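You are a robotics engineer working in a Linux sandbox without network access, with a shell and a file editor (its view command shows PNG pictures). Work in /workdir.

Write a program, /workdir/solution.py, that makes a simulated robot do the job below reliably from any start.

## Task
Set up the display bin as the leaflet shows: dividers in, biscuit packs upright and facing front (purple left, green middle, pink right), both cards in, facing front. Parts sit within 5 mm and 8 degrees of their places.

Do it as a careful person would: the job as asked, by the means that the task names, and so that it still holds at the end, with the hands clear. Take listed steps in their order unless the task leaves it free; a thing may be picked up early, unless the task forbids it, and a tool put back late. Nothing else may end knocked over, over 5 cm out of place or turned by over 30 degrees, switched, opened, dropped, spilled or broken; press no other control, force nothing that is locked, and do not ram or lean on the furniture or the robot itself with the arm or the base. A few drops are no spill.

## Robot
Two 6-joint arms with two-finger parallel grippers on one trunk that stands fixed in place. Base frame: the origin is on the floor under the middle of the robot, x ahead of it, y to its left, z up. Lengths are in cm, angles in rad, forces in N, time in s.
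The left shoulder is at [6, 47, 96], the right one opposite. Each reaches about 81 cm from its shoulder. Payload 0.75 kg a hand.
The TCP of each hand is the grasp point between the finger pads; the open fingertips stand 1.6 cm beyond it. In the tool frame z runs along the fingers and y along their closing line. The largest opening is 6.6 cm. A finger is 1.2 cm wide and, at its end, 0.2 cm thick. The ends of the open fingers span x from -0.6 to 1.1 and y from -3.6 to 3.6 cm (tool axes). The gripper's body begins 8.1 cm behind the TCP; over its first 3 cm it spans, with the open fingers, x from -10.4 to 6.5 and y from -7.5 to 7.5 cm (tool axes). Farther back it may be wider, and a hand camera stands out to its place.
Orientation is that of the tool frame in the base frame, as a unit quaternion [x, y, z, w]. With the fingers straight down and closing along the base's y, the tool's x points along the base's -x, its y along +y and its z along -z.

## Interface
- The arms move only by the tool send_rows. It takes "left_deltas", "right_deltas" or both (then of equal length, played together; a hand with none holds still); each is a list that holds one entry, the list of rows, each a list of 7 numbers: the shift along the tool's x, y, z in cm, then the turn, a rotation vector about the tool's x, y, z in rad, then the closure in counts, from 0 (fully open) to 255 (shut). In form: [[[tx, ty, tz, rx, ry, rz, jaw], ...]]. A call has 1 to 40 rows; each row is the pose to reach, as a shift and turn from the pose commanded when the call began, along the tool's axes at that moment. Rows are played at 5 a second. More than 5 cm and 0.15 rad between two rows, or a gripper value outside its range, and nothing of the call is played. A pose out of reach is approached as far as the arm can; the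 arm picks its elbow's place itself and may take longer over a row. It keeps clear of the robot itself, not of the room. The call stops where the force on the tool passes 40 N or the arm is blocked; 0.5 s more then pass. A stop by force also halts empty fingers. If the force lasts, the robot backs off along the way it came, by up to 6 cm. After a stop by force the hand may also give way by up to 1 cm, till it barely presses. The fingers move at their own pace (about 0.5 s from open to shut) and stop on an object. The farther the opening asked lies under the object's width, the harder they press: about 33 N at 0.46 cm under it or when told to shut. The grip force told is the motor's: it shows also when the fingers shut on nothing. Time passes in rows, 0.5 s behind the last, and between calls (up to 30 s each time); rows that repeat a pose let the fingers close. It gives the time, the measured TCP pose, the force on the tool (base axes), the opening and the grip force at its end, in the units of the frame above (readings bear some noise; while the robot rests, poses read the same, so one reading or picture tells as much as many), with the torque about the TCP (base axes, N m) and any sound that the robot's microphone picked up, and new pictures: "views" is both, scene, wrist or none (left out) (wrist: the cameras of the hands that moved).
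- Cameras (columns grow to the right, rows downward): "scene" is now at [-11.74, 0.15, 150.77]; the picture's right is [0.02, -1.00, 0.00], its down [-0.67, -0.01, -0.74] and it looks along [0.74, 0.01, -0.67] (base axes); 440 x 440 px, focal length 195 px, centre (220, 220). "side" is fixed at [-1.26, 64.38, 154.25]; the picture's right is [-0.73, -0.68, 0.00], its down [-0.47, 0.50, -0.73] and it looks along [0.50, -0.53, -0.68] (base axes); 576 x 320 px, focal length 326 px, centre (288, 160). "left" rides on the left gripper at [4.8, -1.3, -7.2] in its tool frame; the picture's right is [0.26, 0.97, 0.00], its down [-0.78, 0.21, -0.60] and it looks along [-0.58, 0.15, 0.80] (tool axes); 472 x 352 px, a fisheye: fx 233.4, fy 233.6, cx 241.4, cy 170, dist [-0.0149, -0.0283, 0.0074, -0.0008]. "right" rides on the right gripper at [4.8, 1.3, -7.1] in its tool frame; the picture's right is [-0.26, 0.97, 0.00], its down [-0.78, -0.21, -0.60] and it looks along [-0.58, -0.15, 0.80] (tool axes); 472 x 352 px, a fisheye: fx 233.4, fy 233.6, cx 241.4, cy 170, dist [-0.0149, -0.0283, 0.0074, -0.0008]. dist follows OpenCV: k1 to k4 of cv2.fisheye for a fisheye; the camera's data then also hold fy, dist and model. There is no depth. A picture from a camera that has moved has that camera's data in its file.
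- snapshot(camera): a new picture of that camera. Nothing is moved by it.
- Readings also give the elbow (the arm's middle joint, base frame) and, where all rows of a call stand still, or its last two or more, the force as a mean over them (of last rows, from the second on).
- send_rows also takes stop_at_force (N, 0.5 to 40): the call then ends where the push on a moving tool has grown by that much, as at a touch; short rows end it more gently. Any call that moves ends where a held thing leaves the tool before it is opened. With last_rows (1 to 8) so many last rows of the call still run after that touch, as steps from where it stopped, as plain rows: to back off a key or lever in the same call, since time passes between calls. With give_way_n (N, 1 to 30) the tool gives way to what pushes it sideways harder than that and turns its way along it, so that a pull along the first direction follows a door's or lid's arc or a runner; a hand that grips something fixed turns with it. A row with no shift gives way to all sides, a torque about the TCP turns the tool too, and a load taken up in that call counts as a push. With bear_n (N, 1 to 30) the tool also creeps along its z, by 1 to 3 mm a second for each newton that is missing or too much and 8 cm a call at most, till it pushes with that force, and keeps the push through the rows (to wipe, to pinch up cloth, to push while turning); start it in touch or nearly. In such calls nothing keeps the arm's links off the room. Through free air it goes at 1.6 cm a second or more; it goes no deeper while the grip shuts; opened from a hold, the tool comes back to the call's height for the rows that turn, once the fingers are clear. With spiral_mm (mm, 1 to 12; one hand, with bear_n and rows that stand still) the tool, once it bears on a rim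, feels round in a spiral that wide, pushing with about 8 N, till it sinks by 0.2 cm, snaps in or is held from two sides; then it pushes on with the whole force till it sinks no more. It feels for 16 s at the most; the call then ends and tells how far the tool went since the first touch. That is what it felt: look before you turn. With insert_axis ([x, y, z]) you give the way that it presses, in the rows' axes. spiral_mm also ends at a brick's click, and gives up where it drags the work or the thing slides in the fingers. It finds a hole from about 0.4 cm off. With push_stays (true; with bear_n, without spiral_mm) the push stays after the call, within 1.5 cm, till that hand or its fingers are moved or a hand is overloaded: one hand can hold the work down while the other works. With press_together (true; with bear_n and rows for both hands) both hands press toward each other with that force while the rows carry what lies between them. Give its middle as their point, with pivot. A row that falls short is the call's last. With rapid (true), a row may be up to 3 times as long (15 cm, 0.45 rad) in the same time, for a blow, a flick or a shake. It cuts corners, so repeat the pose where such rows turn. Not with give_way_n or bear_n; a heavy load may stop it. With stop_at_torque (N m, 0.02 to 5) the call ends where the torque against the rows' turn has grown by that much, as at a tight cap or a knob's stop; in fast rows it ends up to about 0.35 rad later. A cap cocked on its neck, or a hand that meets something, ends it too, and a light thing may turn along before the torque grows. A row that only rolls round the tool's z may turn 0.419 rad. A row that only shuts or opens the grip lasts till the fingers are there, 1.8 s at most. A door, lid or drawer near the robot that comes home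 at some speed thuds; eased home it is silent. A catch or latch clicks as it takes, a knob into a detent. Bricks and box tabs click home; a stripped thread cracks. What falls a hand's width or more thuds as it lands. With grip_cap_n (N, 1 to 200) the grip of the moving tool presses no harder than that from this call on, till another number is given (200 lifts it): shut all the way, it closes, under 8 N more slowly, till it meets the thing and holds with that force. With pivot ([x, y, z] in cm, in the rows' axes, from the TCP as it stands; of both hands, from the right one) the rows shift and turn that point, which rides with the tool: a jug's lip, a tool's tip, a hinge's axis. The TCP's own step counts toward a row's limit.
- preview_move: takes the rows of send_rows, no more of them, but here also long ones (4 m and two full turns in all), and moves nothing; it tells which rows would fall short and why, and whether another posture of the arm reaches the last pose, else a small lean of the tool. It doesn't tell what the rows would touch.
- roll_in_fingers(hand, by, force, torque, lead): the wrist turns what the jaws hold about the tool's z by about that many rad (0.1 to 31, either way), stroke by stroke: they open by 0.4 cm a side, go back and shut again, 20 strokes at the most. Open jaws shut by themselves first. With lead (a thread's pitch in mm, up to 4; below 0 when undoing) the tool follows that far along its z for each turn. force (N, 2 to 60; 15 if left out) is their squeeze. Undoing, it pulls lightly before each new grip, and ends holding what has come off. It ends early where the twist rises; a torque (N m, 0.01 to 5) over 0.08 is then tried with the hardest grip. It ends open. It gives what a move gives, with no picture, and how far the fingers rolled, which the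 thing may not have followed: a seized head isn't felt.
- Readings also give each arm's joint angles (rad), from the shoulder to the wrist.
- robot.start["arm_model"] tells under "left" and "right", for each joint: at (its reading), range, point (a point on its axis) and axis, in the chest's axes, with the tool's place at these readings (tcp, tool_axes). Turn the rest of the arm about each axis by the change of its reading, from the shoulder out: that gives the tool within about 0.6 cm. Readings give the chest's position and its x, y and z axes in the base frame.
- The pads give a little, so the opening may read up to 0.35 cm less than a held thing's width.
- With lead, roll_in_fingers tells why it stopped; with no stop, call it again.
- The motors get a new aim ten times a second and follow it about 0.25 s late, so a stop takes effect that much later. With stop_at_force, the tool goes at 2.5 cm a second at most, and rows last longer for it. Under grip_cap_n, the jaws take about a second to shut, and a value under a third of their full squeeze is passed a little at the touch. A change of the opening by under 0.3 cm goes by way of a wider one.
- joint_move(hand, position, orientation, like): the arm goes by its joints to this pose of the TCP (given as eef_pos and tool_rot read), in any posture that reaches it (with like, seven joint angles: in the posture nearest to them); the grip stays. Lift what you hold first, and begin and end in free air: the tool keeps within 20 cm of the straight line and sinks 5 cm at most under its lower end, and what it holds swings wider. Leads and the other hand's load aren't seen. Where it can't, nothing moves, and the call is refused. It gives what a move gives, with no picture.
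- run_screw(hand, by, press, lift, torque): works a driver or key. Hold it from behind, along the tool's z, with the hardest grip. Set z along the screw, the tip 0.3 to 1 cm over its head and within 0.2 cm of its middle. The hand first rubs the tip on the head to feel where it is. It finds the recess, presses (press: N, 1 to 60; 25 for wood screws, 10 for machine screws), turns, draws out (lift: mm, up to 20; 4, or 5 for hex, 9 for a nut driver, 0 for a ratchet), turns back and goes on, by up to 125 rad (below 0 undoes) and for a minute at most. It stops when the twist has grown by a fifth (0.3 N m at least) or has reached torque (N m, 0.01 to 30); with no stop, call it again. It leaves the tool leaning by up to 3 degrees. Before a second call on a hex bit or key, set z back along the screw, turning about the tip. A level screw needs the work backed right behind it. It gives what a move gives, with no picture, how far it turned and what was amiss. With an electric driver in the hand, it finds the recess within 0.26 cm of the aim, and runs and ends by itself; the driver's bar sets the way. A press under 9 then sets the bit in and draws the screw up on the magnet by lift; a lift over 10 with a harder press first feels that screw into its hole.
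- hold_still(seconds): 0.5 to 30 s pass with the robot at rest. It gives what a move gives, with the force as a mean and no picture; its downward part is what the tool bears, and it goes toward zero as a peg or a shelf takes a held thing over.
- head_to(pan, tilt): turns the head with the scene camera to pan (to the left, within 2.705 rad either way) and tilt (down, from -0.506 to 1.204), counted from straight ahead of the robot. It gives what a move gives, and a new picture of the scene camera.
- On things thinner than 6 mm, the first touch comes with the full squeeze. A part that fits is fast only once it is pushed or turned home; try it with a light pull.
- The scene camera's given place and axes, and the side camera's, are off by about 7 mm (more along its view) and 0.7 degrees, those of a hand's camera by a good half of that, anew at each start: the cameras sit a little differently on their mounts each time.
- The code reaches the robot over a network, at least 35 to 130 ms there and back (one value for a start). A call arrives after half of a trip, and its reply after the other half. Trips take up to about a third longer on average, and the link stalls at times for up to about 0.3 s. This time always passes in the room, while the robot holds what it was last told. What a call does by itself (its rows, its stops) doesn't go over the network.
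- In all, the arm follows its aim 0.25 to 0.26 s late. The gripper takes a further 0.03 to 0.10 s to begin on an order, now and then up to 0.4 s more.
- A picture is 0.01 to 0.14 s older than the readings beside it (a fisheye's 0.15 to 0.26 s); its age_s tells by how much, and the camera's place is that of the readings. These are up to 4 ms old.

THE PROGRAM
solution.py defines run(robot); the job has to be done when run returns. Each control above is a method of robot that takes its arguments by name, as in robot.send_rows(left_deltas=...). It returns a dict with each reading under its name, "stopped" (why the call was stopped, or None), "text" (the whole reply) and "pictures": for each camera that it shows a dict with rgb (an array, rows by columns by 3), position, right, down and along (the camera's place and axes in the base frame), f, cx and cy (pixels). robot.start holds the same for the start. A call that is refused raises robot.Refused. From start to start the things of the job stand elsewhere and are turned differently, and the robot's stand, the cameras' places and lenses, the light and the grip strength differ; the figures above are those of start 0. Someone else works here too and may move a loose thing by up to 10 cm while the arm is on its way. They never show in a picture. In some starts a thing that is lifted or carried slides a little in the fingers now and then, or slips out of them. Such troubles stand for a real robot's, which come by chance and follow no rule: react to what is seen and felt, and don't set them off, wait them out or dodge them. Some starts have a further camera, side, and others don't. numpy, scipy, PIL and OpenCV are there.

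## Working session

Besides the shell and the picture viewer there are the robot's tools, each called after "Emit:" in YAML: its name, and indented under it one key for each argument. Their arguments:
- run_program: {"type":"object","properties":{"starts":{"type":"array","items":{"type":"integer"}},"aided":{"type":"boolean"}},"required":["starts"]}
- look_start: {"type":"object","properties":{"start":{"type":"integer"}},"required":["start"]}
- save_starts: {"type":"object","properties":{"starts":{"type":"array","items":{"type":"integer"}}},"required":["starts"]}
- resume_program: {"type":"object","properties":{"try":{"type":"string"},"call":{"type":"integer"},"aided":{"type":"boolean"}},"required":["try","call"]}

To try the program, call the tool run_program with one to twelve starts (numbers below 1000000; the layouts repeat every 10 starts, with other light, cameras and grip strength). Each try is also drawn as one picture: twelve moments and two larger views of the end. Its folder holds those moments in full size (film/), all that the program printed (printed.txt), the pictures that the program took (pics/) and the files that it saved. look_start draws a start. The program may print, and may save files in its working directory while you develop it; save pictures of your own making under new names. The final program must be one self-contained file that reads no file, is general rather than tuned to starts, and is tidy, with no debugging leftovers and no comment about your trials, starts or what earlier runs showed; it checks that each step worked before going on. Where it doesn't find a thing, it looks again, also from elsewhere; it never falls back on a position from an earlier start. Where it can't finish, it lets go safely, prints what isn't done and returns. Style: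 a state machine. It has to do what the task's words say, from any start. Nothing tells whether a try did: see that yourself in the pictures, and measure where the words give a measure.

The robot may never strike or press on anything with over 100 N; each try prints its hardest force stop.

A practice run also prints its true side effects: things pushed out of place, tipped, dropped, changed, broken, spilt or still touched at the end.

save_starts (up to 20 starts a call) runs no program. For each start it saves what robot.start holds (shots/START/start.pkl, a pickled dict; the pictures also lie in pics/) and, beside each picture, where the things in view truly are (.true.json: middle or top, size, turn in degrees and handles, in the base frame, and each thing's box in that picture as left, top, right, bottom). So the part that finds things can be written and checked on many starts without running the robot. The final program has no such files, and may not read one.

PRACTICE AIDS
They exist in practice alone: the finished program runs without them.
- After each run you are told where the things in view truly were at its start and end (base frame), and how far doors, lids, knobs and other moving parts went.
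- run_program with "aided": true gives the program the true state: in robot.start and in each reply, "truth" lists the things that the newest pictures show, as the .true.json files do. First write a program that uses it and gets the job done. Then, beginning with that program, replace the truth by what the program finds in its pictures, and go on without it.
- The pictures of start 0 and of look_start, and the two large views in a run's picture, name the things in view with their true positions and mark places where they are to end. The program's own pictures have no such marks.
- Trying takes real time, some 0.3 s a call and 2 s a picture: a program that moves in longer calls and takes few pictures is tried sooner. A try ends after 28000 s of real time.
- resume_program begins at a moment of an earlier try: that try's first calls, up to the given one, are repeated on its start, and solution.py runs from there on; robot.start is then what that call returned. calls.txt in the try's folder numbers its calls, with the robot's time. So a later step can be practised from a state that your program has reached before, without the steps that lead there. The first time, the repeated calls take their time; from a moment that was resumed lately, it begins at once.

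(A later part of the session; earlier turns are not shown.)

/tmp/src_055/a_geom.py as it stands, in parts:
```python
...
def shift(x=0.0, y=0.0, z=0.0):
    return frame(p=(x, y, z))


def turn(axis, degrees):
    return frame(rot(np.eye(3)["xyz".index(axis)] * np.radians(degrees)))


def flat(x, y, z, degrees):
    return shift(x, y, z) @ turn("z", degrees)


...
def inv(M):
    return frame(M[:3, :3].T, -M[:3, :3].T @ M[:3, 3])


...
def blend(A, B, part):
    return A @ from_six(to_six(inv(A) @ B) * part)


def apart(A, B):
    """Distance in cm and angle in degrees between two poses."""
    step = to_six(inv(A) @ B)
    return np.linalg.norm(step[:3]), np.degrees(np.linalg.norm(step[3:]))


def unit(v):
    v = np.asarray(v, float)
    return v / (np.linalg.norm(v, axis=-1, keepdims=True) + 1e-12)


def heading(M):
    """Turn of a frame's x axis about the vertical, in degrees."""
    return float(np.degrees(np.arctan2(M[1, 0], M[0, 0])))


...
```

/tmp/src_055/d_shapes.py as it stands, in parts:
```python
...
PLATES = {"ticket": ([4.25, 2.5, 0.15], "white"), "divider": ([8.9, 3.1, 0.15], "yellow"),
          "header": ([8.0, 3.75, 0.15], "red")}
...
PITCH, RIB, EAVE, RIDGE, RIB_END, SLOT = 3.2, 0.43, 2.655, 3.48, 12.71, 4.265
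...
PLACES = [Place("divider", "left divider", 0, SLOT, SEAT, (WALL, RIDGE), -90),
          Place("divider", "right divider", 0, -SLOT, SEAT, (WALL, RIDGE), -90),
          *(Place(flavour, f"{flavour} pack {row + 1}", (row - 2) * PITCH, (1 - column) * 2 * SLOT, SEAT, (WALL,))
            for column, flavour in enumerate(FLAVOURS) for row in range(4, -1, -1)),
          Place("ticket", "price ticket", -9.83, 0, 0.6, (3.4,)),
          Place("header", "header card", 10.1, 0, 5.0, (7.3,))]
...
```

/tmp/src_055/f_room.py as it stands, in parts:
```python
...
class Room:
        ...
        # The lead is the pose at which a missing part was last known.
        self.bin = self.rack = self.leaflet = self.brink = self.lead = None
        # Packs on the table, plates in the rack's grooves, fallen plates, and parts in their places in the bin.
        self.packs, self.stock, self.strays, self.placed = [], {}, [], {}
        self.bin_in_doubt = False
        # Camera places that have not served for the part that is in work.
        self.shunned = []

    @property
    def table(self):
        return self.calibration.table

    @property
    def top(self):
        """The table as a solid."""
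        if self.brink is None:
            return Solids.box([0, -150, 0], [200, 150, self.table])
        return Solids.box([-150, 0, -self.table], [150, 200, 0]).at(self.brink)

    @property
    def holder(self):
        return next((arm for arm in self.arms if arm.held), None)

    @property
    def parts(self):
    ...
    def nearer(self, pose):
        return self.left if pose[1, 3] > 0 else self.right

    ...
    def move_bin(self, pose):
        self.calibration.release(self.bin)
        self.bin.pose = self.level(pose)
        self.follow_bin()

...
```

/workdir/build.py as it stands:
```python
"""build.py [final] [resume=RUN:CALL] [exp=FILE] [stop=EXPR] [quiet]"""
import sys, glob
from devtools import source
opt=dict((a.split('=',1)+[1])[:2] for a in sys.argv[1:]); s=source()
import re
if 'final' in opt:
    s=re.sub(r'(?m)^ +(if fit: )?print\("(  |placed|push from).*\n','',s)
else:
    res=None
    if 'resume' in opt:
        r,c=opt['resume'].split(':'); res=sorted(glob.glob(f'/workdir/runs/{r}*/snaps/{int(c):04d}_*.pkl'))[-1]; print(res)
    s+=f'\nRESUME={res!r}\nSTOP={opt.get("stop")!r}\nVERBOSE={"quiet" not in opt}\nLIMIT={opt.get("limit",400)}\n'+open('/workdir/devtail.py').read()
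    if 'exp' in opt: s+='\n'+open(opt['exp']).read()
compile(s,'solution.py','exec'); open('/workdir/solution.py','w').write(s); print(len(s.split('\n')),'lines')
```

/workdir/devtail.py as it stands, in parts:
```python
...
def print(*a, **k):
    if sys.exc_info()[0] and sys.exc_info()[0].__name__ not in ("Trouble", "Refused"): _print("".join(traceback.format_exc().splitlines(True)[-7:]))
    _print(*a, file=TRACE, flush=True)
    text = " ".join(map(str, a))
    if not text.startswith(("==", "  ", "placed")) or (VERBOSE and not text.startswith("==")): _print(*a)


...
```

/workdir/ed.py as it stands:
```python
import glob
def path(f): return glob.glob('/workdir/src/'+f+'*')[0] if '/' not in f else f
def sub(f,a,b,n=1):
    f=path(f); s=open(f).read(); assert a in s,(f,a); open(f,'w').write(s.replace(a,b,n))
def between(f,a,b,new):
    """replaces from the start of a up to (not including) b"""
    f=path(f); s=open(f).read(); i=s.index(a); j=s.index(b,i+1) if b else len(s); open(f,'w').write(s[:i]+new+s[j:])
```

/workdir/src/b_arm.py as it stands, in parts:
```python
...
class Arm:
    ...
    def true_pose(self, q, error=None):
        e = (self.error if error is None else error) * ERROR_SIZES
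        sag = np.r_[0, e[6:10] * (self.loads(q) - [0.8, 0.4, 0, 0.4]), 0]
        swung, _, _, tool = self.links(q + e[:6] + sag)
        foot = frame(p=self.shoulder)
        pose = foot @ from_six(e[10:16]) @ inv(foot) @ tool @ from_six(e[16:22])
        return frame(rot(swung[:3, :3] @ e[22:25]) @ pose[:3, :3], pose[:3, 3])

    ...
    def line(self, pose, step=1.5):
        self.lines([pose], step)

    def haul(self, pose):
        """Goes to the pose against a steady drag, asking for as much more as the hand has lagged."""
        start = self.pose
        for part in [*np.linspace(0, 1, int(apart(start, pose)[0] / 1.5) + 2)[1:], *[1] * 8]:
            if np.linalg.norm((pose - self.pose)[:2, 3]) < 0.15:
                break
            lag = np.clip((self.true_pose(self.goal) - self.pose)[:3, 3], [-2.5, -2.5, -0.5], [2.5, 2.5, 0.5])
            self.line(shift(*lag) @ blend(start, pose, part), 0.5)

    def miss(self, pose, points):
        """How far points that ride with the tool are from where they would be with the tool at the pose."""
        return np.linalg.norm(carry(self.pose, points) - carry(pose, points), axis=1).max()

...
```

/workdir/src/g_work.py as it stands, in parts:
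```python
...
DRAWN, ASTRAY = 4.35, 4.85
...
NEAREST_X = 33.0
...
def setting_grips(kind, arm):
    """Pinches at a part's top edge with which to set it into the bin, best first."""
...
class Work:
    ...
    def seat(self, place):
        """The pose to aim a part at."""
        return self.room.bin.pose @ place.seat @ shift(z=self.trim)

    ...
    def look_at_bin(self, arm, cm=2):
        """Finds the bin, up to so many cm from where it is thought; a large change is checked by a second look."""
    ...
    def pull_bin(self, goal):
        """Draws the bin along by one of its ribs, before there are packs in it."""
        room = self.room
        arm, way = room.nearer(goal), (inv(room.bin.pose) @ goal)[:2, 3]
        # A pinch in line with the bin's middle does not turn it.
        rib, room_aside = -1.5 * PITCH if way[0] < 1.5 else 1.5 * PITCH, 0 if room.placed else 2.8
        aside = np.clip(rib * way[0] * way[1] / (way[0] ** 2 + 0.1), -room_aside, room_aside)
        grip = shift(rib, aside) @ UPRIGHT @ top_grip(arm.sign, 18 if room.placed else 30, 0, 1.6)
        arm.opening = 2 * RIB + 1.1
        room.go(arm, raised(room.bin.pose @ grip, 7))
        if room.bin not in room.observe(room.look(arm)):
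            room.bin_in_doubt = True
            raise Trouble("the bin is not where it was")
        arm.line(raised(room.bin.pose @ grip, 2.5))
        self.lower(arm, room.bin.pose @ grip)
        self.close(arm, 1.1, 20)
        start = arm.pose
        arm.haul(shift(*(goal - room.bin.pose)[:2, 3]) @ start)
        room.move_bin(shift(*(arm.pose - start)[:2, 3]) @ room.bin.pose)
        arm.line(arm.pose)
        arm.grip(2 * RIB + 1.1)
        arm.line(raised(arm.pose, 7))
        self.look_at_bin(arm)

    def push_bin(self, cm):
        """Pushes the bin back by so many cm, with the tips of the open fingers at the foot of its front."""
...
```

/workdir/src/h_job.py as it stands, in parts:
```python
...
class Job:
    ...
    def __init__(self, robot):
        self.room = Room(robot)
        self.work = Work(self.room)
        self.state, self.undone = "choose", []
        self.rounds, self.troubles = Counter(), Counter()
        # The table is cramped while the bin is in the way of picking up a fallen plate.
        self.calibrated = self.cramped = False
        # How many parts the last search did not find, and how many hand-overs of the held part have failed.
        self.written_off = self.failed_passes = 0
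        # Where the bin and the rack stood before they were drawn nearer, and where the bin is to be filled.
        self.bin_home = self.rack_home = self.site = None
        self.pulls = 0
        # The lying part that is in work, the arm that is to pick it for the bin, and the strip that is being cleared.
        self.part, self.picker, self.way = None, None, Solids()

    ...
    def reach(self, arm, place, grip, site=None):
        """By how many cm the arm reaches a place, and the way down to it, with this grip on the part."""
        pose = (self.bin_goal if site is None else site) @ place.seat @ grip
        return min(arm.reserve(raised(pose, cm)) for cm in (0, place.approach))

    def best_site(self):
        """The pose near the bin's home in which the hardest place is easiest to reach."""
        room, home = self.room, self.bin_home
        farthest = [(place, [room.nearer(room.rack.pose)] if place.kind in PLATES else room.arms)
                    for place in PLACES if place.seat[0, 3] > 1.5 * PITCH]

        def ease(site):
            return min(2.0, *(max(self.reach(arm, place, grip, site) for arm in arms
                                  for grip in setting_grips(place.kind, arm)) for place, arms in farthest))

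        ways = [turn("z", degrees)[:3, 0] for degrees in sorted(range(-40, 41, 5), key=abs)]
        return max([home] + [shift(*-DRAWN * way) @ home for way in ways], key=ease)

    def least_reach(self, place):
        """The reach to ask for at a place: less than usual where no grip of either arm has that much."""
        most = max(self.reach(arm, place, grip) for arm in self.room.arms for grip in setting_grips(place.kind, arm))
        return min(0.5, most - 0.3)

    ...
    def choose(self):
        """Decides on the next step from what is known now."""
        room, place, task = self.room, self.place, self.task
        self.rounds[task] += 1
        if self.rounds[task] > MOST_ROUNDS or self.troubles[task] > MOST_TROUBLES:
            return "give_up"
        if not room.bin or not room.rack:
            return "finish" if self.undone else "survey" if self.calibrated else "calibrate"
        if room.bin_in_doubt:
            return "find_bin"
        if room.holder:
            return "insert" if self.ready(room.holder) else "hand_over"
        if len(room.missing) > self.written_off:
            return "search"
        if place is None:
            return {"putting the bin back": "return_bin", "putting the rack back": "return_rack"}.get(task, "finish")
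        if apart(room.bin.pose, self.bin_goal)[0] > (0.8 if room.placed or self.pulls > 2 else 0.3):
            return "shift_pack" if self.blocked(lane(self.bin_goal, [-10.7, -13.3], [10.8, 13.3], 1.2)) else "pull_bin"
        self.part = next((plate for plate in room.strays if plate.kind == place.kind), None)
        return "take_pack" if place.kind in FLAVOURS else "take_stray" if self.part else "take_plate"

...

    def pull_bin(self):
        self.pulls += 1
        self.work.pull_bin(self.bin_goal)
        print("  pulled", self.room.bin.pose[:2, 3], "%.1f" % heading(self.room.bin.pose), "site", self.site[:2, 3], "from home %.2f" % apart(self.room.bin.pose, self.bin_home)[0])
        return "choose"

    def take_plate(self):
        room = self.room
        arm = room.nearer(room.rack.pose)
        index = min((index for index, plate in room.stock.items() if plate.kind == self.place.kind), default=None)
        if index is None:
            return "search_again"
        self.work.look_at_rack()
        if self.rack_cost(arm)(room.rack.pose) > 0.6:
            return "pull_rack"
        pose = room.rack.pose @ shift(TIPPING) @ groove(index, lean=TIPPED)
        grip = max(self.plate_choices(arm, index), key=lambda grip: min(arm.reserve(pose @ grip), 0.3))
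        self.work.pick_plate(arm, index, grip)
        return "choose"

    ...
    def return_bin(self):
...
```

```bash
cd /workdir && cat > e200.py <<'EOF'
from ed import *
between('b', '    def haul(self, pose):', '    def miss(self', '''    def haul(self, pose):
        """Goes level to the pose against a steady drag, asking for as much more as the hand has lagged."""
        start, way = self.pose, unit((pose - self.pose)[:3, 3] * [1, 1, 0])
        offset = (self.true_pose(self.goal) - start)[:3, 3]
        for part in [*np.linspace(0, 1, int(apart(start, pose)[0] / 1.2) + 2)[1:], 1, 1, 1]:
            lag = np.clip((self.true_pose(self.goal) - self.pose)[:3, 3] @ way, 0, 2.5)
            self.line(shift(*offset + (lag - offset @ way) * way) @ blend(start, pose, part), 0.5)
            if (pose - self.pose)[:3, 3] @ way < 0.2:
                return

''')
between('h', '    @property\n    def bin_goal(self):', '    @property\n    def bin_loaded', '''    @property
    def bin_goal(self):
        """The pose that the bin should have now."""
        room, pose = self.room, self.room.bin.pose
        goal = flat(NEAREST_X, pose[1, 3], room.table, heading(pose)) if self.cramped else self.site
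        busy = self.bin_loaded or (room.holder and room.holder.held.kind in PLATES)
        return pose if busy or apart(pose, goal)[0] < self.slack else goal

''')
between('h', '    def best_site(self):', '    def least_reach', '''    def ease(self, site):
        """By how many cm the arms reach the hardest place with the bin at a site."""
        room = self.room
        farthest = [(place, [room.nearer(room.rack.pose)] if place.kind in PLATES else room.arms)
                    for place in PLACES if place.seat[0, 3] > 1.5 * PITCH]
        return min(max(self.reach(arm, place, grip, site) for arm in arms for grip in setting_grips(place.kind, arm))
                   for place, arms in farthest)

    def best_site(self):
        """The pose near the bin's home in which it is easiest to fill."""
        ways = [turn("z", degrees)[:3, 0] for degrees in sorted(range(-40, 41, 5), key=abs)]
        sites = [shift(*-DRAWN * way) @ self.bin_home @ turn("z", degrees) for degrees in (0, -2, 2) for way in ways]
        return max([self.bin_home] + sites, key=lambda site: min(self.ease(site), 2.2))

''')
sub('h', '''        self.pulls = 0
''', '''        # How often the bin has been drawn, and how far from its site it may stand.
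        self.pulls, self.slack = 0, 0.8
''')
sub('h', "if apart(room.bin.pose, self.bin_goal)[0] > (0.8 if room.placed or self.pulls > 2 else 0.3):", "if apart(room.bin.pose, self.bin_goal)[0] > 0:")
between('h', '    def pull_bin(self):', '    def take_plate', '''    def pull_bin(self):
        self.pulls += 1
        self.work.pull_bin(self.bin_goal)
        pose = self.room.bin.pose
        near_home = apart(pose, self.bin_home)[0] < DRAWN + 0.35
        in_reach = self.ease(pose) > min(0.5, self.ease(self.site) - 0.4)
        self.slack = 0.8 if near_home and in_reach or self.cramped or self.pulls > 2 else 0
        print("  pulled", pose[:2, 3], "%.1f" % heading(pose), "site", self.site[:2, 3], "%.1f" % heading(self.site), "from home %.2f" % apart(pose, self.bin_home)[0], "ease %.2f of %.2f" % (self.ease(pose), self.ease(self.site)), self.slack)
        return "choose"

''')
sub('g', '''        arm.haul(shift(*(goal - room.bin.pose)[:2, 3]) @ start)
        room.move_bin(shift(*(arm.pose - start)[:2, 3]) @ room.bin.pose)
''', '''        arm.haul(goal @ inv(room.bin.pose) @ start)
        moved = arm.pose @ inv(start) @ room.bin.pose
        room.move_bin(flat(*moved[:2, 3], room.table, heading(moved)))
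''')
EOF
python e200.py && grep -n "def flat\|def heading\|def unit\|def apart\|def move_bin" -A9 src/a_geom.py src/f_room.py | head -80; grep -n "bin_home\|self.site" src/*.py plan.py | head -30; grep -n "class Thing" -A32 src/*.py | head -60
```

```text
src/a_geom.py:47:def flat(x, y, z, degrees):
src/a_geom.py-48-    return shift(x, y, z) @ turn("z", degrees)
src/a_geom.py-49-
src/a_geom.py-50-
src/a_geom.py-51-def raised(pose, cm):
src/a_geom.py-52-    return shift(z=cm) @ pose
src/a_geom.py-53-
src/a_geom.py-54-
src/a_geom.py-55-def inv(M):
src/a_geom.py-56-    return frame(M[:3, :3].T, -M[:3, :3].T @ M[:3, 3])
--
src/a_geom.py:75:def apart(A, B):
src/a_geom.py-76-    """Distance in cm and angle in degrees between two poses."""
src/a_geom.py-77-    step = to_six(inv(A) @ B)
src/a_geom.py-78-    return np.linalg.norm(step[:3]), np.degrees(np.linalg.norm(step[3:]))
src/a_geom.py-79-
src/a_geom.py-80-
src/a_geom.py:81:def unit(v):
src/a_geom.py-82-    v = np.asarray(v, float)
src/a_geom.py-83-    return v / (np.linalg.norm(v, axis=-1, keepdims=True) + 1e-12)
src/a_geom.py-84-
src/a_geom.py-85-
src/a_geom.py:86:def heading(M):
src/a_geom.py-87-    """Turn of a frame's x axis about the vertical, in degrees."""
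src/a_geom.py-88-    return float(np.degrees(np.arctan2(M[1, 0], M[0, 0])))
src/a_geom.py-89-
src/a_geom.py-90-
src/a_geom.py-91-def wrap(degrees):
src/a_geom.py-92-    return (degrees + 180.0) % 360.0 - 180.0
src/a_geom.py-93-
src/a_geom.py-94-
src/a_geom.py-95-def spread(cm, degrees):
--
src/f_room.py:349:    def move_bin(self, pose):
src/f_room.py-350-        self.calibration.release(self.bin)
src/f_room.py-351-        self.bin.pose = self.level(pose)
src/f_room.py-352-        self.follow_bin()
src/f_room.py-353-
src/f_room.py-354-    def move_rack(self, pose):
src/f_room.py-355-        self.rack.pose = self.level(pose)
src/f_room.py-356-        for index, plate in self.stock.items():
src/f_room.py-357-            plate.pose = self.rack.pose @ groove(index)
src/f_room.py-358-
src/h_job.py:27:        self.bin_home = self.rack_home = self.site = None
src/h_job.py:52:        tasks += ["putting the bin back"] * (self.bin_home is not None)
src/h_job.py:60:        goal = flat(NEAREST_X, pose[1, 3], room.table, heading(pose)) if self.cramped else self.site
src/h_job.py:99:        sites = [shift(*-DRAWN * way) @ self.bin_home @ turn("z", degrees) for degrees in (0, -2, 2) for way in ways]
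src/h_job.py:100:        return max([self.bin_home] + sites, key=lambda site: min(self.ease(site), 2.2))
src/h_job.py:208:        self.bin_home = room.bin.pose
src/h_job.py:209:        self.site = self.best_site()
src/h_job.py:260:        near_home = apart(pose, self.bin_home)[0] < DRAWN + 0.35
src/h_job.py:261:        in_reach = self.ease(pose) > min(0.5, self.ease(self.site) - 0.4)
src/h_job.py:263:        print("  pulled", pose[:2, 3], "%.1f" % heading(pose), "site", self.site[:2, 3], "%.1f" % heading(self.site), "from home %.2f" % apart(pose, self.bin_home)[0], "ease %.2f of %.2f" % (self.ease(pose), self.ease(self.site)), self.slack)
src/h_job.py:417:        room, home = self.room, self.bin_home
src/h_job.py:421:            self.bin_home = None
plan.py:36:    job.bin_home=room.bin.pose; job.site=job.best_site(); print('site',(job.site-job.bin_home)[:2,3].round(1),[[round(max(job.reach(a,p,gr) for gr in setting_grips(p.kind,a)),1) for a in room.arms] for p in (PLACES[i] for i in (0,1,2,7,12,18))].__repr__().replace('np.float64',''))
src/e_world.py:4:class Thing:
src/e_world.py-5-    """Something of the job.
src/e_world.py-6-
src/e_world.py-7-    While a hand holds it, grasp is its pose in the tool frame. rest is the height of its middle when it lies
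src/e_world.py-8-    flat, credit grows with each picture that shows it, and setbacks counts the troubles that it has given.
src/e_world.py-9-    """
src/e_world.py-10-
src/e_world.py-11-    def __init__(self, kind, pose):
src/e_world.py-12-        self.kind, self.pose, self.grasp = kind, pose, None
src/e_world.py-13-        self.rest = 1.03 if kind in FLAVOURS else 0.15 if kind in PLATES else 0.0
src/e_world.py-14-        self.credit = self.setbacks = 0
src/e_world.py-15-        self.way_round_known = True
src/e_world.py-16-
src/e_world.py-17-    @property
src/e_world.py-18-    def shape(self):
src/e_world.py-19-        return SHAPES[self.kind] if self.way_round_known else plate_shape(self.kind)
src/e_world.py-20-
src/e_world.py-21-    @property
src/e_world.py-22-    def skin(self):
src/e_world.py-23-        return skin(*BOXES[self.kind], 2.0)
src/e_world.py-24-
src/e_world.py-25-    @property
src/e_world.py-26-    def half(self):
src/e_world.py-27-        return np.asarray(BOXES[self.kind][1])
src/e_world.py-28-
src/e_world.py-29-    @property
src/e_world.py-30-    def flip(self):
src/e_world.py-31-        """The turn that brings a lying thing's z up."""
src/e_world.py-32-        return turn("x", 0 if self.pose[2, 2] > 0 else 180)
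src/e_world.py-33-
src/e_world.py-34-    @property
src/e_world.py-35-    def lying(self):
src/e_world.py-36-        return self.pose @ self.flip
```

```bash
cd /workdir && python - <<'EOF'
from ed import *
sub('h', "if apart(room.bin.pose, self.bin_goal)[0] > 0:", "if apart(room.bin.pose, self.bin_goal)[0] > 0.01:")
EOF
python build.py "stop=job.room.placed or job.state=='take_plate'" quiet limit=260 && sed -i "s/print('site',(job.site-job.bin_home)\[:2,3\].round(1),/print('site',(job.site-job.bin_home)[:2,3].round(1),round(heading(job.site)-heading(job.bin_home)),/" plan.py && head -40 plan.py
```

```text
2997 lines
"""planning-level dry run: ideal vision and physics. plan.py layout[:seed] ..."""
from devtools import *
from fake import Fake
import time, collections
g={}; load_src(g); globals().update({k:v for k,v in g.items() if k[0]!='_'})
L=pickle.load(open('/workdir/layouts.pkl','rb'))
LEAF={0:(70.6,1),2:(71.8,2),5:(72.5,-1),9:(73.1,-5.3)}
def ideal():
    Arm.command=lambda s,q,w:s.read_pose(q)
    Room.look=lambda s,a:None
    Room.observe=lambda s,v:[s.bin,*s.packs]
    Room.sight_rack=lambda s,v,cm:True
    Room.sight_display=lambda s,v,cm:s.bin.pose
    class F: score=1;count=50;hits=50
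    def refit(s,t,*a,**k): f=F(); f.pose=t.pose; return f
    Room.refit=refit
    def fit(shape,views,guess,*a,**k): f=F(); f.pose=guess; return f
    g['Fit']=fit
    Room.sight_plate=lambda s,i,v:True
    Work.fits=lambda s,a,w:True
    g['print']=lambda *a:None if str(a[0]).startswith(('  ','placed','push from')) else print('   ',*a)
def setup(n,seed=None):
    l=L[n]; job=Job(Fake(n)); room=job.room; job.calibrated=True; rng=np.random.default_rng(seed)
    for a in room.arms: a.error=np.zeros_like(a.error); a.error[3:6]=rng.uniform(-1.2,1.2,3)*(seed is not None)
    room.bin=Thing('bin',flat(*l['bin'][:2,3],74,heading(l['bin']))); room.rack=Thing('rack',flat(*l['rack'][0][:2],74,l['rack'][1]))
    room.stock={i:Thing(k,room.rack.pose@groove(i)) for i,k in enumerate(STOCK)}
    room.leaflet=Thing('leaflet',flat(*LEAF.get(n,(71.5,l['bin'][1,3]+2)),74,0))
    room.packs=[Thing(k,flat(*p[:2,3],75.03,heading(p))) for k,p in l['packs']]
    if len(room.packs)<15: room.packs.append(Thing('pink',flat(50,-21,75.03,-85)))
    if seed is not None:
        for p in rng.choice(room.packs,3,False):
            for _ in range(100):
                a=rng.uniform(0,6.28); d=rng.uniform(4,10); P=shift(d*np.cos(a),d*np.sin(a))@p.pose@turn('z',rng.uniform(-180,180))
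                if room.clutter([p]).clearance(carry(P,p.skin))>.3 and abs(P[1,3]-l['bin'][1,3])<53 and np.hypot(P[0,3]-6,abs(P[1,3])-47)<73 and P[0,3]>25: p.pose=P; break
    for a in room.arms: room.park(a)
    job.bin_home=room.bin.pose; job.site=job.best_site(); print('site',(job.site-job.bin_home)[:2,3].round(1),round(heading(job.site)-heading(job.bin_home)),[[round(max(job.reach(a,p,gr) for gr in setting_grips(p.kind,a)),1) for a in room.arms] for p in (PLACES[i] for i in (0,1,2,7,12,18))].__repr__().replace('np.float64',''))
    return job
if __name__=='__main__':
    ideal()
    for arg in sys.argv[1:]:
```

Emit:
run_program:
  starts: [1002,1003,1004,1006,1008,1009]

```text
start 1002: the program ran to its end; ended at 250 s after 145 calls; force stops 0; side effects: none; picture: runs/062_start1002/film.png
truly, at the start (base frame, cm): bin divider middle [74.1, -34.7, 77.6], turned -62.0 degrees; bin divider middle [76.8, -33.3, 77.6], turned -62.0 degrees; price ticket middle [71.3, -36.2, 77.0], turned -62.0 degrees; header card middle [79.5, -31.9, 78.2], turned -62.0 degrees; blueberry biscuit pack middle [55.3, -44.6, 75.0], turned -111.0 degrees; blueberry biscuit pack middle [37.5, 21.7, 75.0], turned -108.0 degrees; blueberry biscuit pack middle [70.6, 33.8, 75.0], turned -66.0 degrees; blueberry biscuit pack middle [44.4, -31.9, 75.0], turned -126.0 degrees; blueberry biscuit pack middle [54.1, 21.6, 75.0], turned -116.0 degrees; matcha biscuit pack middle [54.1, -32.3, 75.0], turned -86.0 degrees; matcha biscuit pack middle [53.1, 32.3, 75.0], turned -8.0 degrees; matcha biscuit pack middle [45.4, -47.0, 75.0], turned -69.0 degrees; matcha biscuit pack middle [53.4, 48.6, 75.0], turned -85.0 degrees; matcha biscuit pack middle [62.5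, 49.3, 75.0], turned -83.0 degrees; strawberry biscuit pack middle [43.9, 31.8, 75.0], turned -84.0 degrees; strawberry biscuit pack middle [45.7, -20.1, 75.0], turned -98.0 degrees
truly, at the end (base frame, cm): bin divider middle [74.1, -34.7, 77.6], turned -62.0 degrees; bin divider middle [76.8, -33.3, 77.6], turned -62.0 degrees; price ticket middle [71.3, -36.2, 77.0], turned -62.0 degrees; header card middle [79.5, -31.9, 78.2], turned -62.0 degrees; blueberry biscuit pack middle [55.3, -44.6, 75.0], turned -111.0 degrees; blueberry biscuit pack middle [37.5, 21.7, 75.0], turned -108.0 degrees; blueberry biscuit pack middle [70.6, 33.8, 75.0], turned -66.0 degrees; blueberry biscuit pack middle [44.4, -31.9, 75.0], turned -126.0 degrees; blueberry biscuit pack middle [54.1, 21.6, 75.0], turned -116.0 degrees; matcha biscuit pack middle [54.1, -32.3, 75.0], turned -86.0 degrees; matcha biscuit pack middle [53.1, 32.3, 75.0], turned -8.0 degrees; matcha biscuit pack middle [45.4, -47.0, 75.0], turned -69.0 degrees; matcha biscuit pack middle [53.4, 48.6, 75.0], turned -85.0 degrees; matcha biscuit pack middle [62.5, 49.3, 75.0], turned -83.0 degrees; strawberry biscuit pack middle [43.9, 31.8, 75.0], turned -84.0 degrees; strawberry biscuit pack middle [34.9, -23.7, 75.0], turned -90.0 degrees
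calls 145 pictures 36 robot time 250.3 real 215 cpu 55

start 1003: the program ran to its end; ended at 215 s after 120 calls; force stops 0; side effects: none; picture: runs/062_start1003/film.png
truly, at the start (base frame, cm): bin divider middle [65.7, -35.1, 77.6], turned -104.0 degrees; bin divider middle [68.6, -35.8, 77.6], turned -104.0 degrees; price ticket middle [62.6, -34.3, 77.0], turned -104.0 degrees; header card middle [71.6, -36.5, 78.2], turned -104.0 degrees; blueberry biscuit pack middle [54.8, -45.8, 75.0], turned -89.0 degrees; blueberry biscuit pack middle [31.1, 15.7, 75.0], turned -81.0 degrees; blueberry biscuit pack middle [74.1, 31.6, 75.0], turned -93.0 degrees; blueberry biscuit pack middle [38.5, -31.9, 75.0], turned -97.0 degrees; blueberry biscuit pack middle [55.4, 20.8, 75.0], turned -108.0 degrees; matcha biscuit pack middle [52.4, -32.7, 75.0], turned -69.0 degrees; matcha biscuit pack middle [55.2, 31.2, 75.0], turned -78.0 degrees; matcha biscuit pack middle [45.1, -44.3, 75.0], turned -86.0 degrees; matcha biscuit pack middle [53.3, 46.3, 75.0], turned -94.0 degrees; matcha biscuit pack middle [61.9, 42.2, 75.0], turned -93.0 degrees; strawberry biscuit pack middle [42.4, 25.3, 75.0], turned -2.0 degrees; strawberry biscuit pack middle [41.2, -21.2, 75.0], turned -117.0 degrees
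truly, at the end (base frame, cm): bin divider middle [65.7, -35.1, 77.6], turned -104.0 degrees; bin divider middle [68.6, -35.8, 77.6], turned -104.0 degrees; price ticket middle [62.6, -34.3, 77.0], turned -104.0 degrees; header card middle [71.6, -36.5, 78.2], turned -104.0 degrees; blueberry biscuit pack middle [54.8, -45.8, 75.0], turned -89.0 degrees; blueberry biscuit pack middle [31.1, 15.7, 75.0], turned -81.0 degrees; blueberry biscuit pack middle [74.1, 31.6, 75.0], turned -93.0 degrees; blueberry biscuit pack middle [38.5, -31.9, 75.0], turned -97.0 degrees; blueberry biscuit pack middle [55.4, 20.8, 75.0], turned -108.0 degrees; matcha biscuit pack middle [52.4, -32.7, 75.0], turned -69.0 degrees; matcha biscuit pack middle [55.2, 31.2, 75.0], turned -78.0 degrees; matcha biscuit pack middle [45.1, -44.3, 75.0], turned -86.0 degrees; matcha biscuit pack middle [53.3, 46.3, 75.0], turned -94.0 degrees; matcha biscuit pack middle [61.9, 42.2, 75.0], turned -93.0 degrees; strawberry biscuit pack middle [42.4, 25.3, 75.0], turned -2.0 degrees; strawberry biscuit pack middle [41.2, -21.2, 75.0], turned -117.0 degrees
calls 120 pictures 32 robot time 214.7 real 192 cpu 47

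start 1004: the program ran to its end; ended at 267 s after 147 calls; force stops 0; side effects: none; picture: runs/062_start1004/film.png
truly, at the start (base frame, cm): bin divider middle [66.1, -37.5, 77.6], turned -84.0 degrees; bin divider middle [69.1, -37.2, 77.6], turned -84.0 degrees; price ticket middle [63.0, -37.8, 77.0], turned -84.0 degrees; header card middle [72.1, -36.8, 78.2], turned -84.0 degrees; blueberry biscuit pack middle [52.4, -44.6, 75.0], turned -85.0 degrees; blueberry biscuit pack middle [39.2, 21.8, 75.0], turned -110.0 degrees; blueberry biscuit pack middle [67.2, 32.6, 75.0], turned -95.0 degrees; blueberry biscuit pack middle [33.9, -30.1, 75.0], turned -103.0 degrees; blueberry biscuit pack middle [51.6, 20.8, 75.0], turned -107.0 degrees; matcha biscuit pack middle [48.1, -32.5, 75.0], turned -99.0 degrees; matcha biscuit pack middle [55.2, 34.0, 75.0], turned -81.0 degrees; matcha biscuit pack middle [40.7, -42.3, 75.0], turned -84.0 degrees; matcha biscuit pack middle [54.3, 44.1, 75.0], turned -76.0 degrees; matcha biscuit pack middle [77.6, 35.0, 75.0], turned -115.0 degrees; strawberry biscuit pack middle [46.7, 33.0, 75.0], turned -81.0 degrees; strawberry biscuit pack middle [33.4, -13.3, 75.0], turned -99.0 degrees
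truly, at the end (base frame, cm): bin divider middle [66.1, -37.5, 77.6], turned -84.0 degrees; bin divider middle [69.1, -37.2, 77.6], turned -84.0 degrees; price ticket middle [63.0, -37.8, 77.0], turned -84.0 degrees; header card middle [72.1, -36.8, 78.2], turned -84.0 degrees; blueberry biscuit pack middle [52.4, -44.6, 75.0], turned -85.0 degrees; blueberry biscuit pack middle [39.2, 21.8, 75.0], turned -110.0 degrees; blueberry biscuit pack middle [67.2, 32.6, 75.0], turned -95.0 degrees; blueberry biscuit pack middle [33.9, -30.1, 75.0], turned -103.0 degrees; blueberry biscuit pack middle [51.6, 20.8, 75.0], turned -107.0 degrees; matcha biscuit pack middle [48.1, -32.5, 75.0], turned -99.0 degrees; matcha biscuit pack middle [55.2, 34.0, 75.0], turned -81.0 degrees; matcha biscuit pack middle [40.7, -42.3, 75.0], turned -84.0 degrees; matcha biscuit pack middle [54.3, 44.1, 75.0], turned -76.0 degrees; matcha biscuit pack middle [77.6, 35.0, 75.0], turned -115.0 degrees; strawberry biscuit pack middle [46.7, 33.0, 75.0], turned -81.0 degrees; strawberry biscuit pack middle [26.9, -40.0, 75.0], turned -90.0 degrees
calls 147 pictures 36 robot time 266.4 real 224 cpu 52

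start 1006: the program ran to its end; ended at 233 s after 133 calls; force stops 0; side effects: none; picture: runs/062_start1006/film.png
truly, at the start (base frame, cm): bin divider middle [71.3, -37.5, 77.6], turned -59.0 degrees; bin divider middle [73.9, -36.0, 77.6], turned -59.0 degrees; price ticket middle [68.6, -39.1, 77.0], turned -59.0 degrees; header card middle [76.5, -34.4, 78.2], turned -59.0 degrees; blueberry biscuit pack middle [54.0, -44.3, 75.0], turned -78.0 degrees; blueberry biscuit pack middle [45.0, 21.5, 75.0], turned -110.0 degrees; blueberry biscuit pack middle [62.3, 31.1, 75.0], turned -98.0 degrees; blueberry biscuit pack middle [39.5, -31.9, 75.0], turned -131.0 degrees; blueberry biscuit pack middle [54.8, 20.1, 75.0], turned -90.0 degrees; matcha biscuit pack middle [52.6, -33.9, 75.0], turned -87.0 degrees; matcha biscuit pack middle [52.8, 32.7, 75.0], turned -99.0 degrees; matcha biscuit pack middle [39.2, -44.3, 75.0], turned -51.0 degrees; matcha biscuit pack middle [57.0, 44.7, 75.0], turned -91.0 degrees; matcha biscuit pack middle [73.8, 34.4, 75.0], turned -97.0 degrees; strawberry biscuit pack middle [43.9, 32.3, 75.0], turned -107.0 degrees; strawberry biscuit pack middle [45.6, -19.8, 75.0], turned -75.0 degrees
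truly, at the end (base frame, cm): bin divider middle [71.3, -37.5, 77.6], turned -59.0 degrees; bin divider middle [73.9, -36.0, 77.6], turned -59.0 degrees; price ticket middle [68.6, -39.1, 77.0], turned -59.0 degrees; header card middle [76.5, -34.4, 78.2], turned -59.0 degrees; blueberry biscuit pack middle [54.0, -44.3, 75.0], turned -78.0 degrees; blueberry biscuit pack middle [45.0, 21.5, 75.0], turned -110.0 degrees; blueberry biscuit pack middle [62.3, 31.1, 75.0], turned -98.0 degrees; blueberry biscuit pack middle [39.5, -31.9, 75.0], turned -131.0 degrees; blueberry biscuit pack middle [54.8, 20.1, 75.0], turned -90.0 degrees; matcha biscuit pack middle [52.6, -33.9, 75.0], turned -87.0 degrees; matcha biscuit pack middle [52.8, 32.7, 75.0], turned -99.0 degrees; matcha biscuit pack middle [39.2, -44.3, 75.0], turned -51.0 degrees; matcha biscuit pack middle [57.0, 44.7, 75.0], turned -91.0 degrees; matcha biscuit pack middle [73.8, 34.4, 75.0], turned -97.0 degrees; strawberry biscuit pack middle [43.9, 32.3, 75.0], turned -107.0 degrees; strawberry biscuit pack middle [30.5, -24.2, 75.0], turned -90.0 degrees
calls 133 pictures 34 robot time 232.7 real 188 cpu 45

start 1008: the program ran to its end; ended at 212 s after 120 calls; force stops 0; side effects: none; picture: runs/062_start1008/film.png
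truly, at the start (base frame, cm): bin divider middle [73.3, -34.9, 77.6], turned -109.0 degrees; bin divider middle [76.1, -35.8, 77.6], turned -109.0 degrees; price ticket middle [70.3, -33.8, 77.0], turned -109.0 degrees; header card middle [79.0, -36.8, 78.2], turned -109.0 degrees; blueberry biscuit pack middle [57.7, -44.2, 75.0], turned -152.0 degrees; blueberry biscuit pack middle [35.5, 17.1, 75.0], turned -83.0 degrees; blueberry biscuit pack middle [62.3, 32.4, 75.0], turned -92.0 degrees; blueberry biscuit pack middle [33.6, -23.4, 75.0], turned -62.0 degrees; blueberry biscuit pack middle [46.0, 20.7, 75.0], turned -70.0 degrees; matcha biscuit pack middle [47.4, -33.0, 75.0], turned -59.0 degrees; matcha biscuit pack middle [54.3, 33.2, 75.0], turned -86.0 degrees; matcha biscuit pack middle [36.6, -40.5, 75.0], turned -59.0 degrees; matcha biscuit pack middle [54.7, 48.6, 75.0], turned -113.0 degrees; matcha biscuit pack middle [76.8, 39.5, 75.0], turned -103.0 degrees; strawberry biscuit pack middle [40.9, 33.3, 75.0], turned -112.0 degrees; strawberry biscuit pack middle [45.3, -21.6, 75.0], turned -77.0 degrees
truly, at the end (base frame, cm): bin divider middle [73.3, -34.9, 77.6], turned -109.0 degrees; bin divider middle [76.1, -35.8, 77.6], turned -109.0 degrees; price ticket middle [70.3, -33.8, 77.0], turned -109.0 degrees; header card middle [79.0, -36.8, 78.2], turned -109.0 degrees; blueberry biscuit pack middle [57.7, -44.2, 75.0], turned -152.0 degrees; blueberry biscuit pack middle [35.5, 17.1, 75.0], turned -83.0 degrees; blueberry biscuit pack middle [62.3, 32.4, 75.0], turned -92.0 degrees; blueberry biscuit pack middle [33.6, -23.4, 75.0], turned -62.0 degrees; blueberry biscuit pack middle [46.0, 20.7, 75.0], turned -70.0 degrees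; matcha biscuit pack middle [47.4, -33.0, 75.0], turned -59.0 degrees; matcha biscuit pack middle [54.3, 33.2, 75.0], turned -86.0 degrees; matcha biscuit pack middle [36.6, -40.5, 75.0], turned -59.0 degrees; matcha biscuit pack middle [54.7, 48.6, 75.0], turned -113.0 degrees; matcha biscuit pack middle [76.8, 39.5, 75.0], turned -103.0 degrees; strawberry biscuit pack middle [40.9, 33.3, 75.0], turned -112.0 degrees; strawberry biscuit pack middle [45.3, -21.6, 75.0], turned -77.0 degrees
calls 120 pictures 32 robot time 211.6 real 191 cpu 51

start 1009: the program ran to its end; ended at 238 s after 133 calls; force stops 0; side effects: none; picture: runs/062_start1009/film.png
truly, at the start (base frame, cm): bin divider middle [67.0, -41.1, 77.6], turned -75.0 degrees; bin divider middle [69.9, -40.3, 77.6], turned -75.0 degrees; price ticket middle [63.9, -41.9, 77.0], turned -75.0 degrees; header card middle [72.8, -39.6, 78.2], turned -75.0 degrees; blueberry biscuit pack middle [54.7, -52.7, 75.0], turned -84.0 degrees; blueberry biscuit pack middle [37.1, 17.1, 75.0], turned -47.0 degrees; blueberry biscuit pack middle [67.3, 27.5, 75.0], turned -48.0 degrees; blueberry biscuit pack middle [35.1, -27.5, 75.0], turned -75.0 degrees; blueberry biscuit pack middle [56.0, 16.0, 75.0], turned -94.0 degrees; matcha biscuit pack middle [54.6, -38.4, 75.0], turned -67.0 degrees; matcha biscuit pack middle [57.6, 26.9, 75.0], turned -87.0 degrees; matcha biscuit pack middle [32.3, -47.0, 75.0], turned -47.0 degrees; matcha biscuit pack middle [53.2, 38.6, 75.0], turned -108.0 degrees; matcha biscuit pack middle [66.4, 43.9, 75.0], turned -80.0 degrees; strawberry biscuit pack middle [34.6, 28.3, 75.0], turned -74.0 degrees; strawberry biscuit pack middle [35.5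, -14.7, 75.0], turned -119.0 degrees
truly, at the end (base frame, cm): bin divider middle [67.0, -41.1, 77.6], turned -75.0 degrees; bin divider middle [69.9, -40.3, 77.6], turned -75.0 degrees; price ticket middle [63.9, -41.9, 77.0], turned -75.0 degrees; header card middle [72.8, -39.6, 78.2], turned -75.0 degrees; blueberry biscuit pack middle [54.7, -52.7, 75.0], turned -84.0 degrees; blueberry biscuit pack middle [37.1, 17.1, 75.0], turned -47.0 degrees; blueberry biscuit pack middle [67.3, 27.5, 75.0], turned -48.0 degrees; blueberry biscuit pack middle [35.1, -27.5, 75.0], turned -75.0 degrees; blueberry biscuit pack middle [56.0, 16.0, 75.0], turned -94.0 degrees; matcha biscuit pack middle [54.6, -38.4, 75.0], turned -67.0 degrees; matcha biscuit pack middle [57.6, 26.9, 75.0], turned -87.0 degrees; matcha biscuit pack middle [32.3, -47.0, 75.0], turned -47.0 degrees; matcha biscuit pack middle [53.2, 38.6, 75.0], turned -108.0 degrees; matcha biscuit pack middle [66.4, 43.9, 75.0], turned -80.0 degrees; strawberry biscuit pack middle [34.6, 28.3, 75.0], turned -74.0 degrees; strawberry biscuit pack middle [39.2, -38.0, 75.0], turned -60.0 degrees
calls 133 pictures 34 robot time 237.8 real 213 cpu 55
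```

```bash
cd /workdir; for d in runs/062_*; do echo $d; grep -h "pulled\|: " $d/trace.txt | grep -v "^ *[0-9]* *state" | grep "pulled\|Trouble\|not" | head -5; done
```

```text
runs/062_start1002
  pulled [48.48 -3.03] -0.8 site [48.21 -2.74] -2.5 from home 4.28 ease 1.36 of 1.87 0.8
runs/062_start1003
  pulled [47.29 -2.25] -0.7 site [47.12 -1.81] -2.5 from home 4.37 ease 1.92 of 2.25 0.8
runs/062_start1004
  pulled [48.5 -2.8] 0.1 site [48.23 -2.57] -1.7 from home 4.27 ease 1.00 of 1.57 0.8
runs/062_start1006
  pulled [48.92 -2.38] -2.0 site [48.41 -2.19] -1.7 from home 4.07 ease 0.97 of 1.24 0.8
runs/062_start1008
  pulled [48.89 -3.11] -0.8 site [48.71 -2.74] -2.1 from home 4.44 ease 1.10 of 1.35 0.8
runs/062_start1009
  pulled [47.65 -4.74] 2.4 site [47.67 -4.39] -0.4 from home 4.32 ease 2.07 of 2.30 0.8
```

```bash
cd /workdir && python build.py quiet limit=2200 && cat t71.py && cp -r src /tmp/src_063
```

```text
2997 lines
import pickle,sys,re,numpy as np
for run in sys.argv[1:]:
    L=pickle.load(open(f'runs/{run}/log.pkl','rb'))
    print(run)
    hist={}
    for n,name,kw,r in L['calls']:
        t=r.get('truth')
        if not t: continue
        th=t['things'] if isinstance(t,dict) else t
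        dv=[x for x in th if x['name']=='bin divider' and abs(x['centre'][1])<14 and x['centre'][2]<77.6]
        if len(dv)<2: continue
        c=np.mean([x['centre'][:2] for x in dv],0); a=np.radians((dv[0]['yaw']+90)%180-90)
        R=np.array([[np.cos(a),np.sin(a)],[-np.sin(a),np.cos(a)]])
        for x in th:
            if 'pack' not in x['name']: continue
            p=R@(np.array(x['centre'][:2])-c)
            if abs(p[0])<8 and abs(p[1])<10 and 76.5<x['centre'][2]<78.2 and x['tilt']>50:
                k=(x['name'][:4],round(p[0]/3.2))
                h=hist.setdefault(k,[])
                e=(n,x['tilt'],round(p[0]-3.2*k[1],1),x['centre'][2])
                if not h or abs(h[-1][1]-e[1])>=1 or h[-1][3]!=e[3]: h.append(e)
    for k,h in hist.items(): print(k,' '.join('%d:t%d,x%+.1f,z%.1f'%e for e in h))
```

```bash
cd /workdir && python - <<'EOF'
from ed import *
between('h', '    def return_bin(self):', '    def return_rack', '''    def return_bin(self):
        """Eases the bin back if it has strayed while it was filled. A long push would tip the packs."""
        room = self.room
        self.work.look_at_bin(room.nearer(room.rack.pose).partner)
        ahead, aside = (inv(room.bin.pose) @ self.bin_home)[:2, 3]
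        print("  bin from home %.2f" % np.hypot(ahead, aside))
        if np.hypot(ahead, aside) < ASTRAY:
            self.bin_home = None
        elif ahead > 0 and abs(aside) < DRAWN:
            self.work.push_bin(ahead - np.sqrt(DRAWN ** 2 - aside ** 2))
        else:
            return "give_up"
        return "choose"

''')
EOF
python build.py quiet limit=2200 && python lint.py; rm -rf /tmp/src_063; cp -r src /tmp/src_063; grep -n "DRAWN\|ASTRAY" src/g_work.py
```

```text
3001 lines
unused _
unused run
unused method _P persistent_id
unused run
result never used pull_bin
result never used put_down
result never used hand_over
result never used let_go
result never used insert
unused attr last 2897
lines over [(100, 291), (110, 138), (120, 22), (125, 19), (130, 17), (140, 10)]
1448 print(trouble)
1587 print("  display %.2f/%d" % (fit.score, fit.count), (to_six(inv(self.bin.pose) @ fit.pose) * [10, 10, 10, 57, 57, 57]).round(1))
1618 print("  rack %.2f/%d" % (fit.score, fit.count), (to_six(inv(self.rack.pose) @ fit.pose) * [10, 10, 10, 57, 57, 57]).round(1))
1630 print("  plate", index, "%.2f/%d" % (fit.score, fit.count), (to_six(inv(self.rack.pose @ groove(index)) @ fit.pose) * [10, 10, 10, 57, 57, 57]).round(1))
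1668 if fit: print("  stray %.2f/%d" % (fit.score, fit.count), fit.pose[:3, 3], "%.0f" % heading(fit.pose), fit.pose[2, :3])
1688 print("  alike", np.round(alike, 2))
1700 print("  brink %.2f/%d" % (fit.score, fit.count), fit.pose[:3, 3], heading(fit.pose))
1710 print("  leaflet %.2f/%d" % (fit.score, fit.count), fit.pose[:3, 3], heading(fit.pose))
1960 print("  grasp %.2f/%d" % (fit.score, fit.count), (to_six(inv(thing.pose) @ fit.pose) * [10, 10, 10, 57, 57, 57]).round(1), arm.width)
2125 print("push from", part.pose[:2, 3], "%.0f" % heading(part.pose), "expect", poses[-1][:2, 3], "%.0f" % heading(poses[-1]))
2231 print("  off", off.ravel() * 10)
2308 print("placed", place.name, "%.2f/%d" % (fit.score, fit.count), (to_six(inv(thing.pose) @ fit.pose) * [10, 10, 10, 57, 57, 57]).round(1))
2426 print(f"{self.task}, {self.state}: {trouble}")
2636 print(f"{self.task}: no such part is to be seen")
2651 print("  pulled", pose[:2, 3], "%.1f" % heading(pose), "site", self.site[:2, 3], "%.1f" % heading(self.site), "from home %.2f" % apart(pose, self.bin_home)[0], "ease %.2f of %.2f" % (self.ease(pose), self.ease(self.site)), self.slack)
2674 print("  spare %.2f" % spare, arm.side, next(i for i, g in enumerate(grips) if g is grip))
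2809 print("  bin from home %.2f" % np.hypot(ahead, aside))
2861 print("Not done: " + ", ".join(job.undone) if job.undone else "The display bin is set up.")
2878 def print(*a, **k):
2879 if sys.exc_info()[0] and sys.exc_info()[0].__name__ not in ("Trouble", "Refused"): _print("".join(traceback.format_exc().splitlines(True)[-7:]))
2880 _print(*a, file=TRACE, flush=True)
2882 if not text.startswith(("==", "  ", "placed")) or (VERBOSE and not text.startswith("==")): _print(*a)
2895 print("REFUSED", self.count, name, e)
2902 print("  [call %d]" % self.count, reply.get("stopped"), extra)
2969 print("  table %.2f" % room.table, "offsets", [np.degrees(a.error[:6] * ERROR_SIZES[:6]).round(1) for a in room.arms])
2971 if t: print("  ", t.kind, t.pose[:2, 3], "%.1f" % heading(t.pose))
2972 print("  ", len(room.packs), "packs:", "; ".join("%s %.1f %.1f %.0f c%d" % (p.kind[:2], *p.pose[:2, 3], heading(p.pose), p.credit) for p in room.packs))
2992 print("==", R.count, job.state, "t=%.0f" % R.time)
2995 print("".join(traceback.format_exc().splitlines(True)[-7:]))
2999 print("calls", R.count, "pictures", len(LOG["views"]), "robot time", R.time, "real %.0f" % (time.time() - t0), "cpu %.0f" % time.process_time())
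22:DRAWN, ASTRAY = 4.35, 4.85
```

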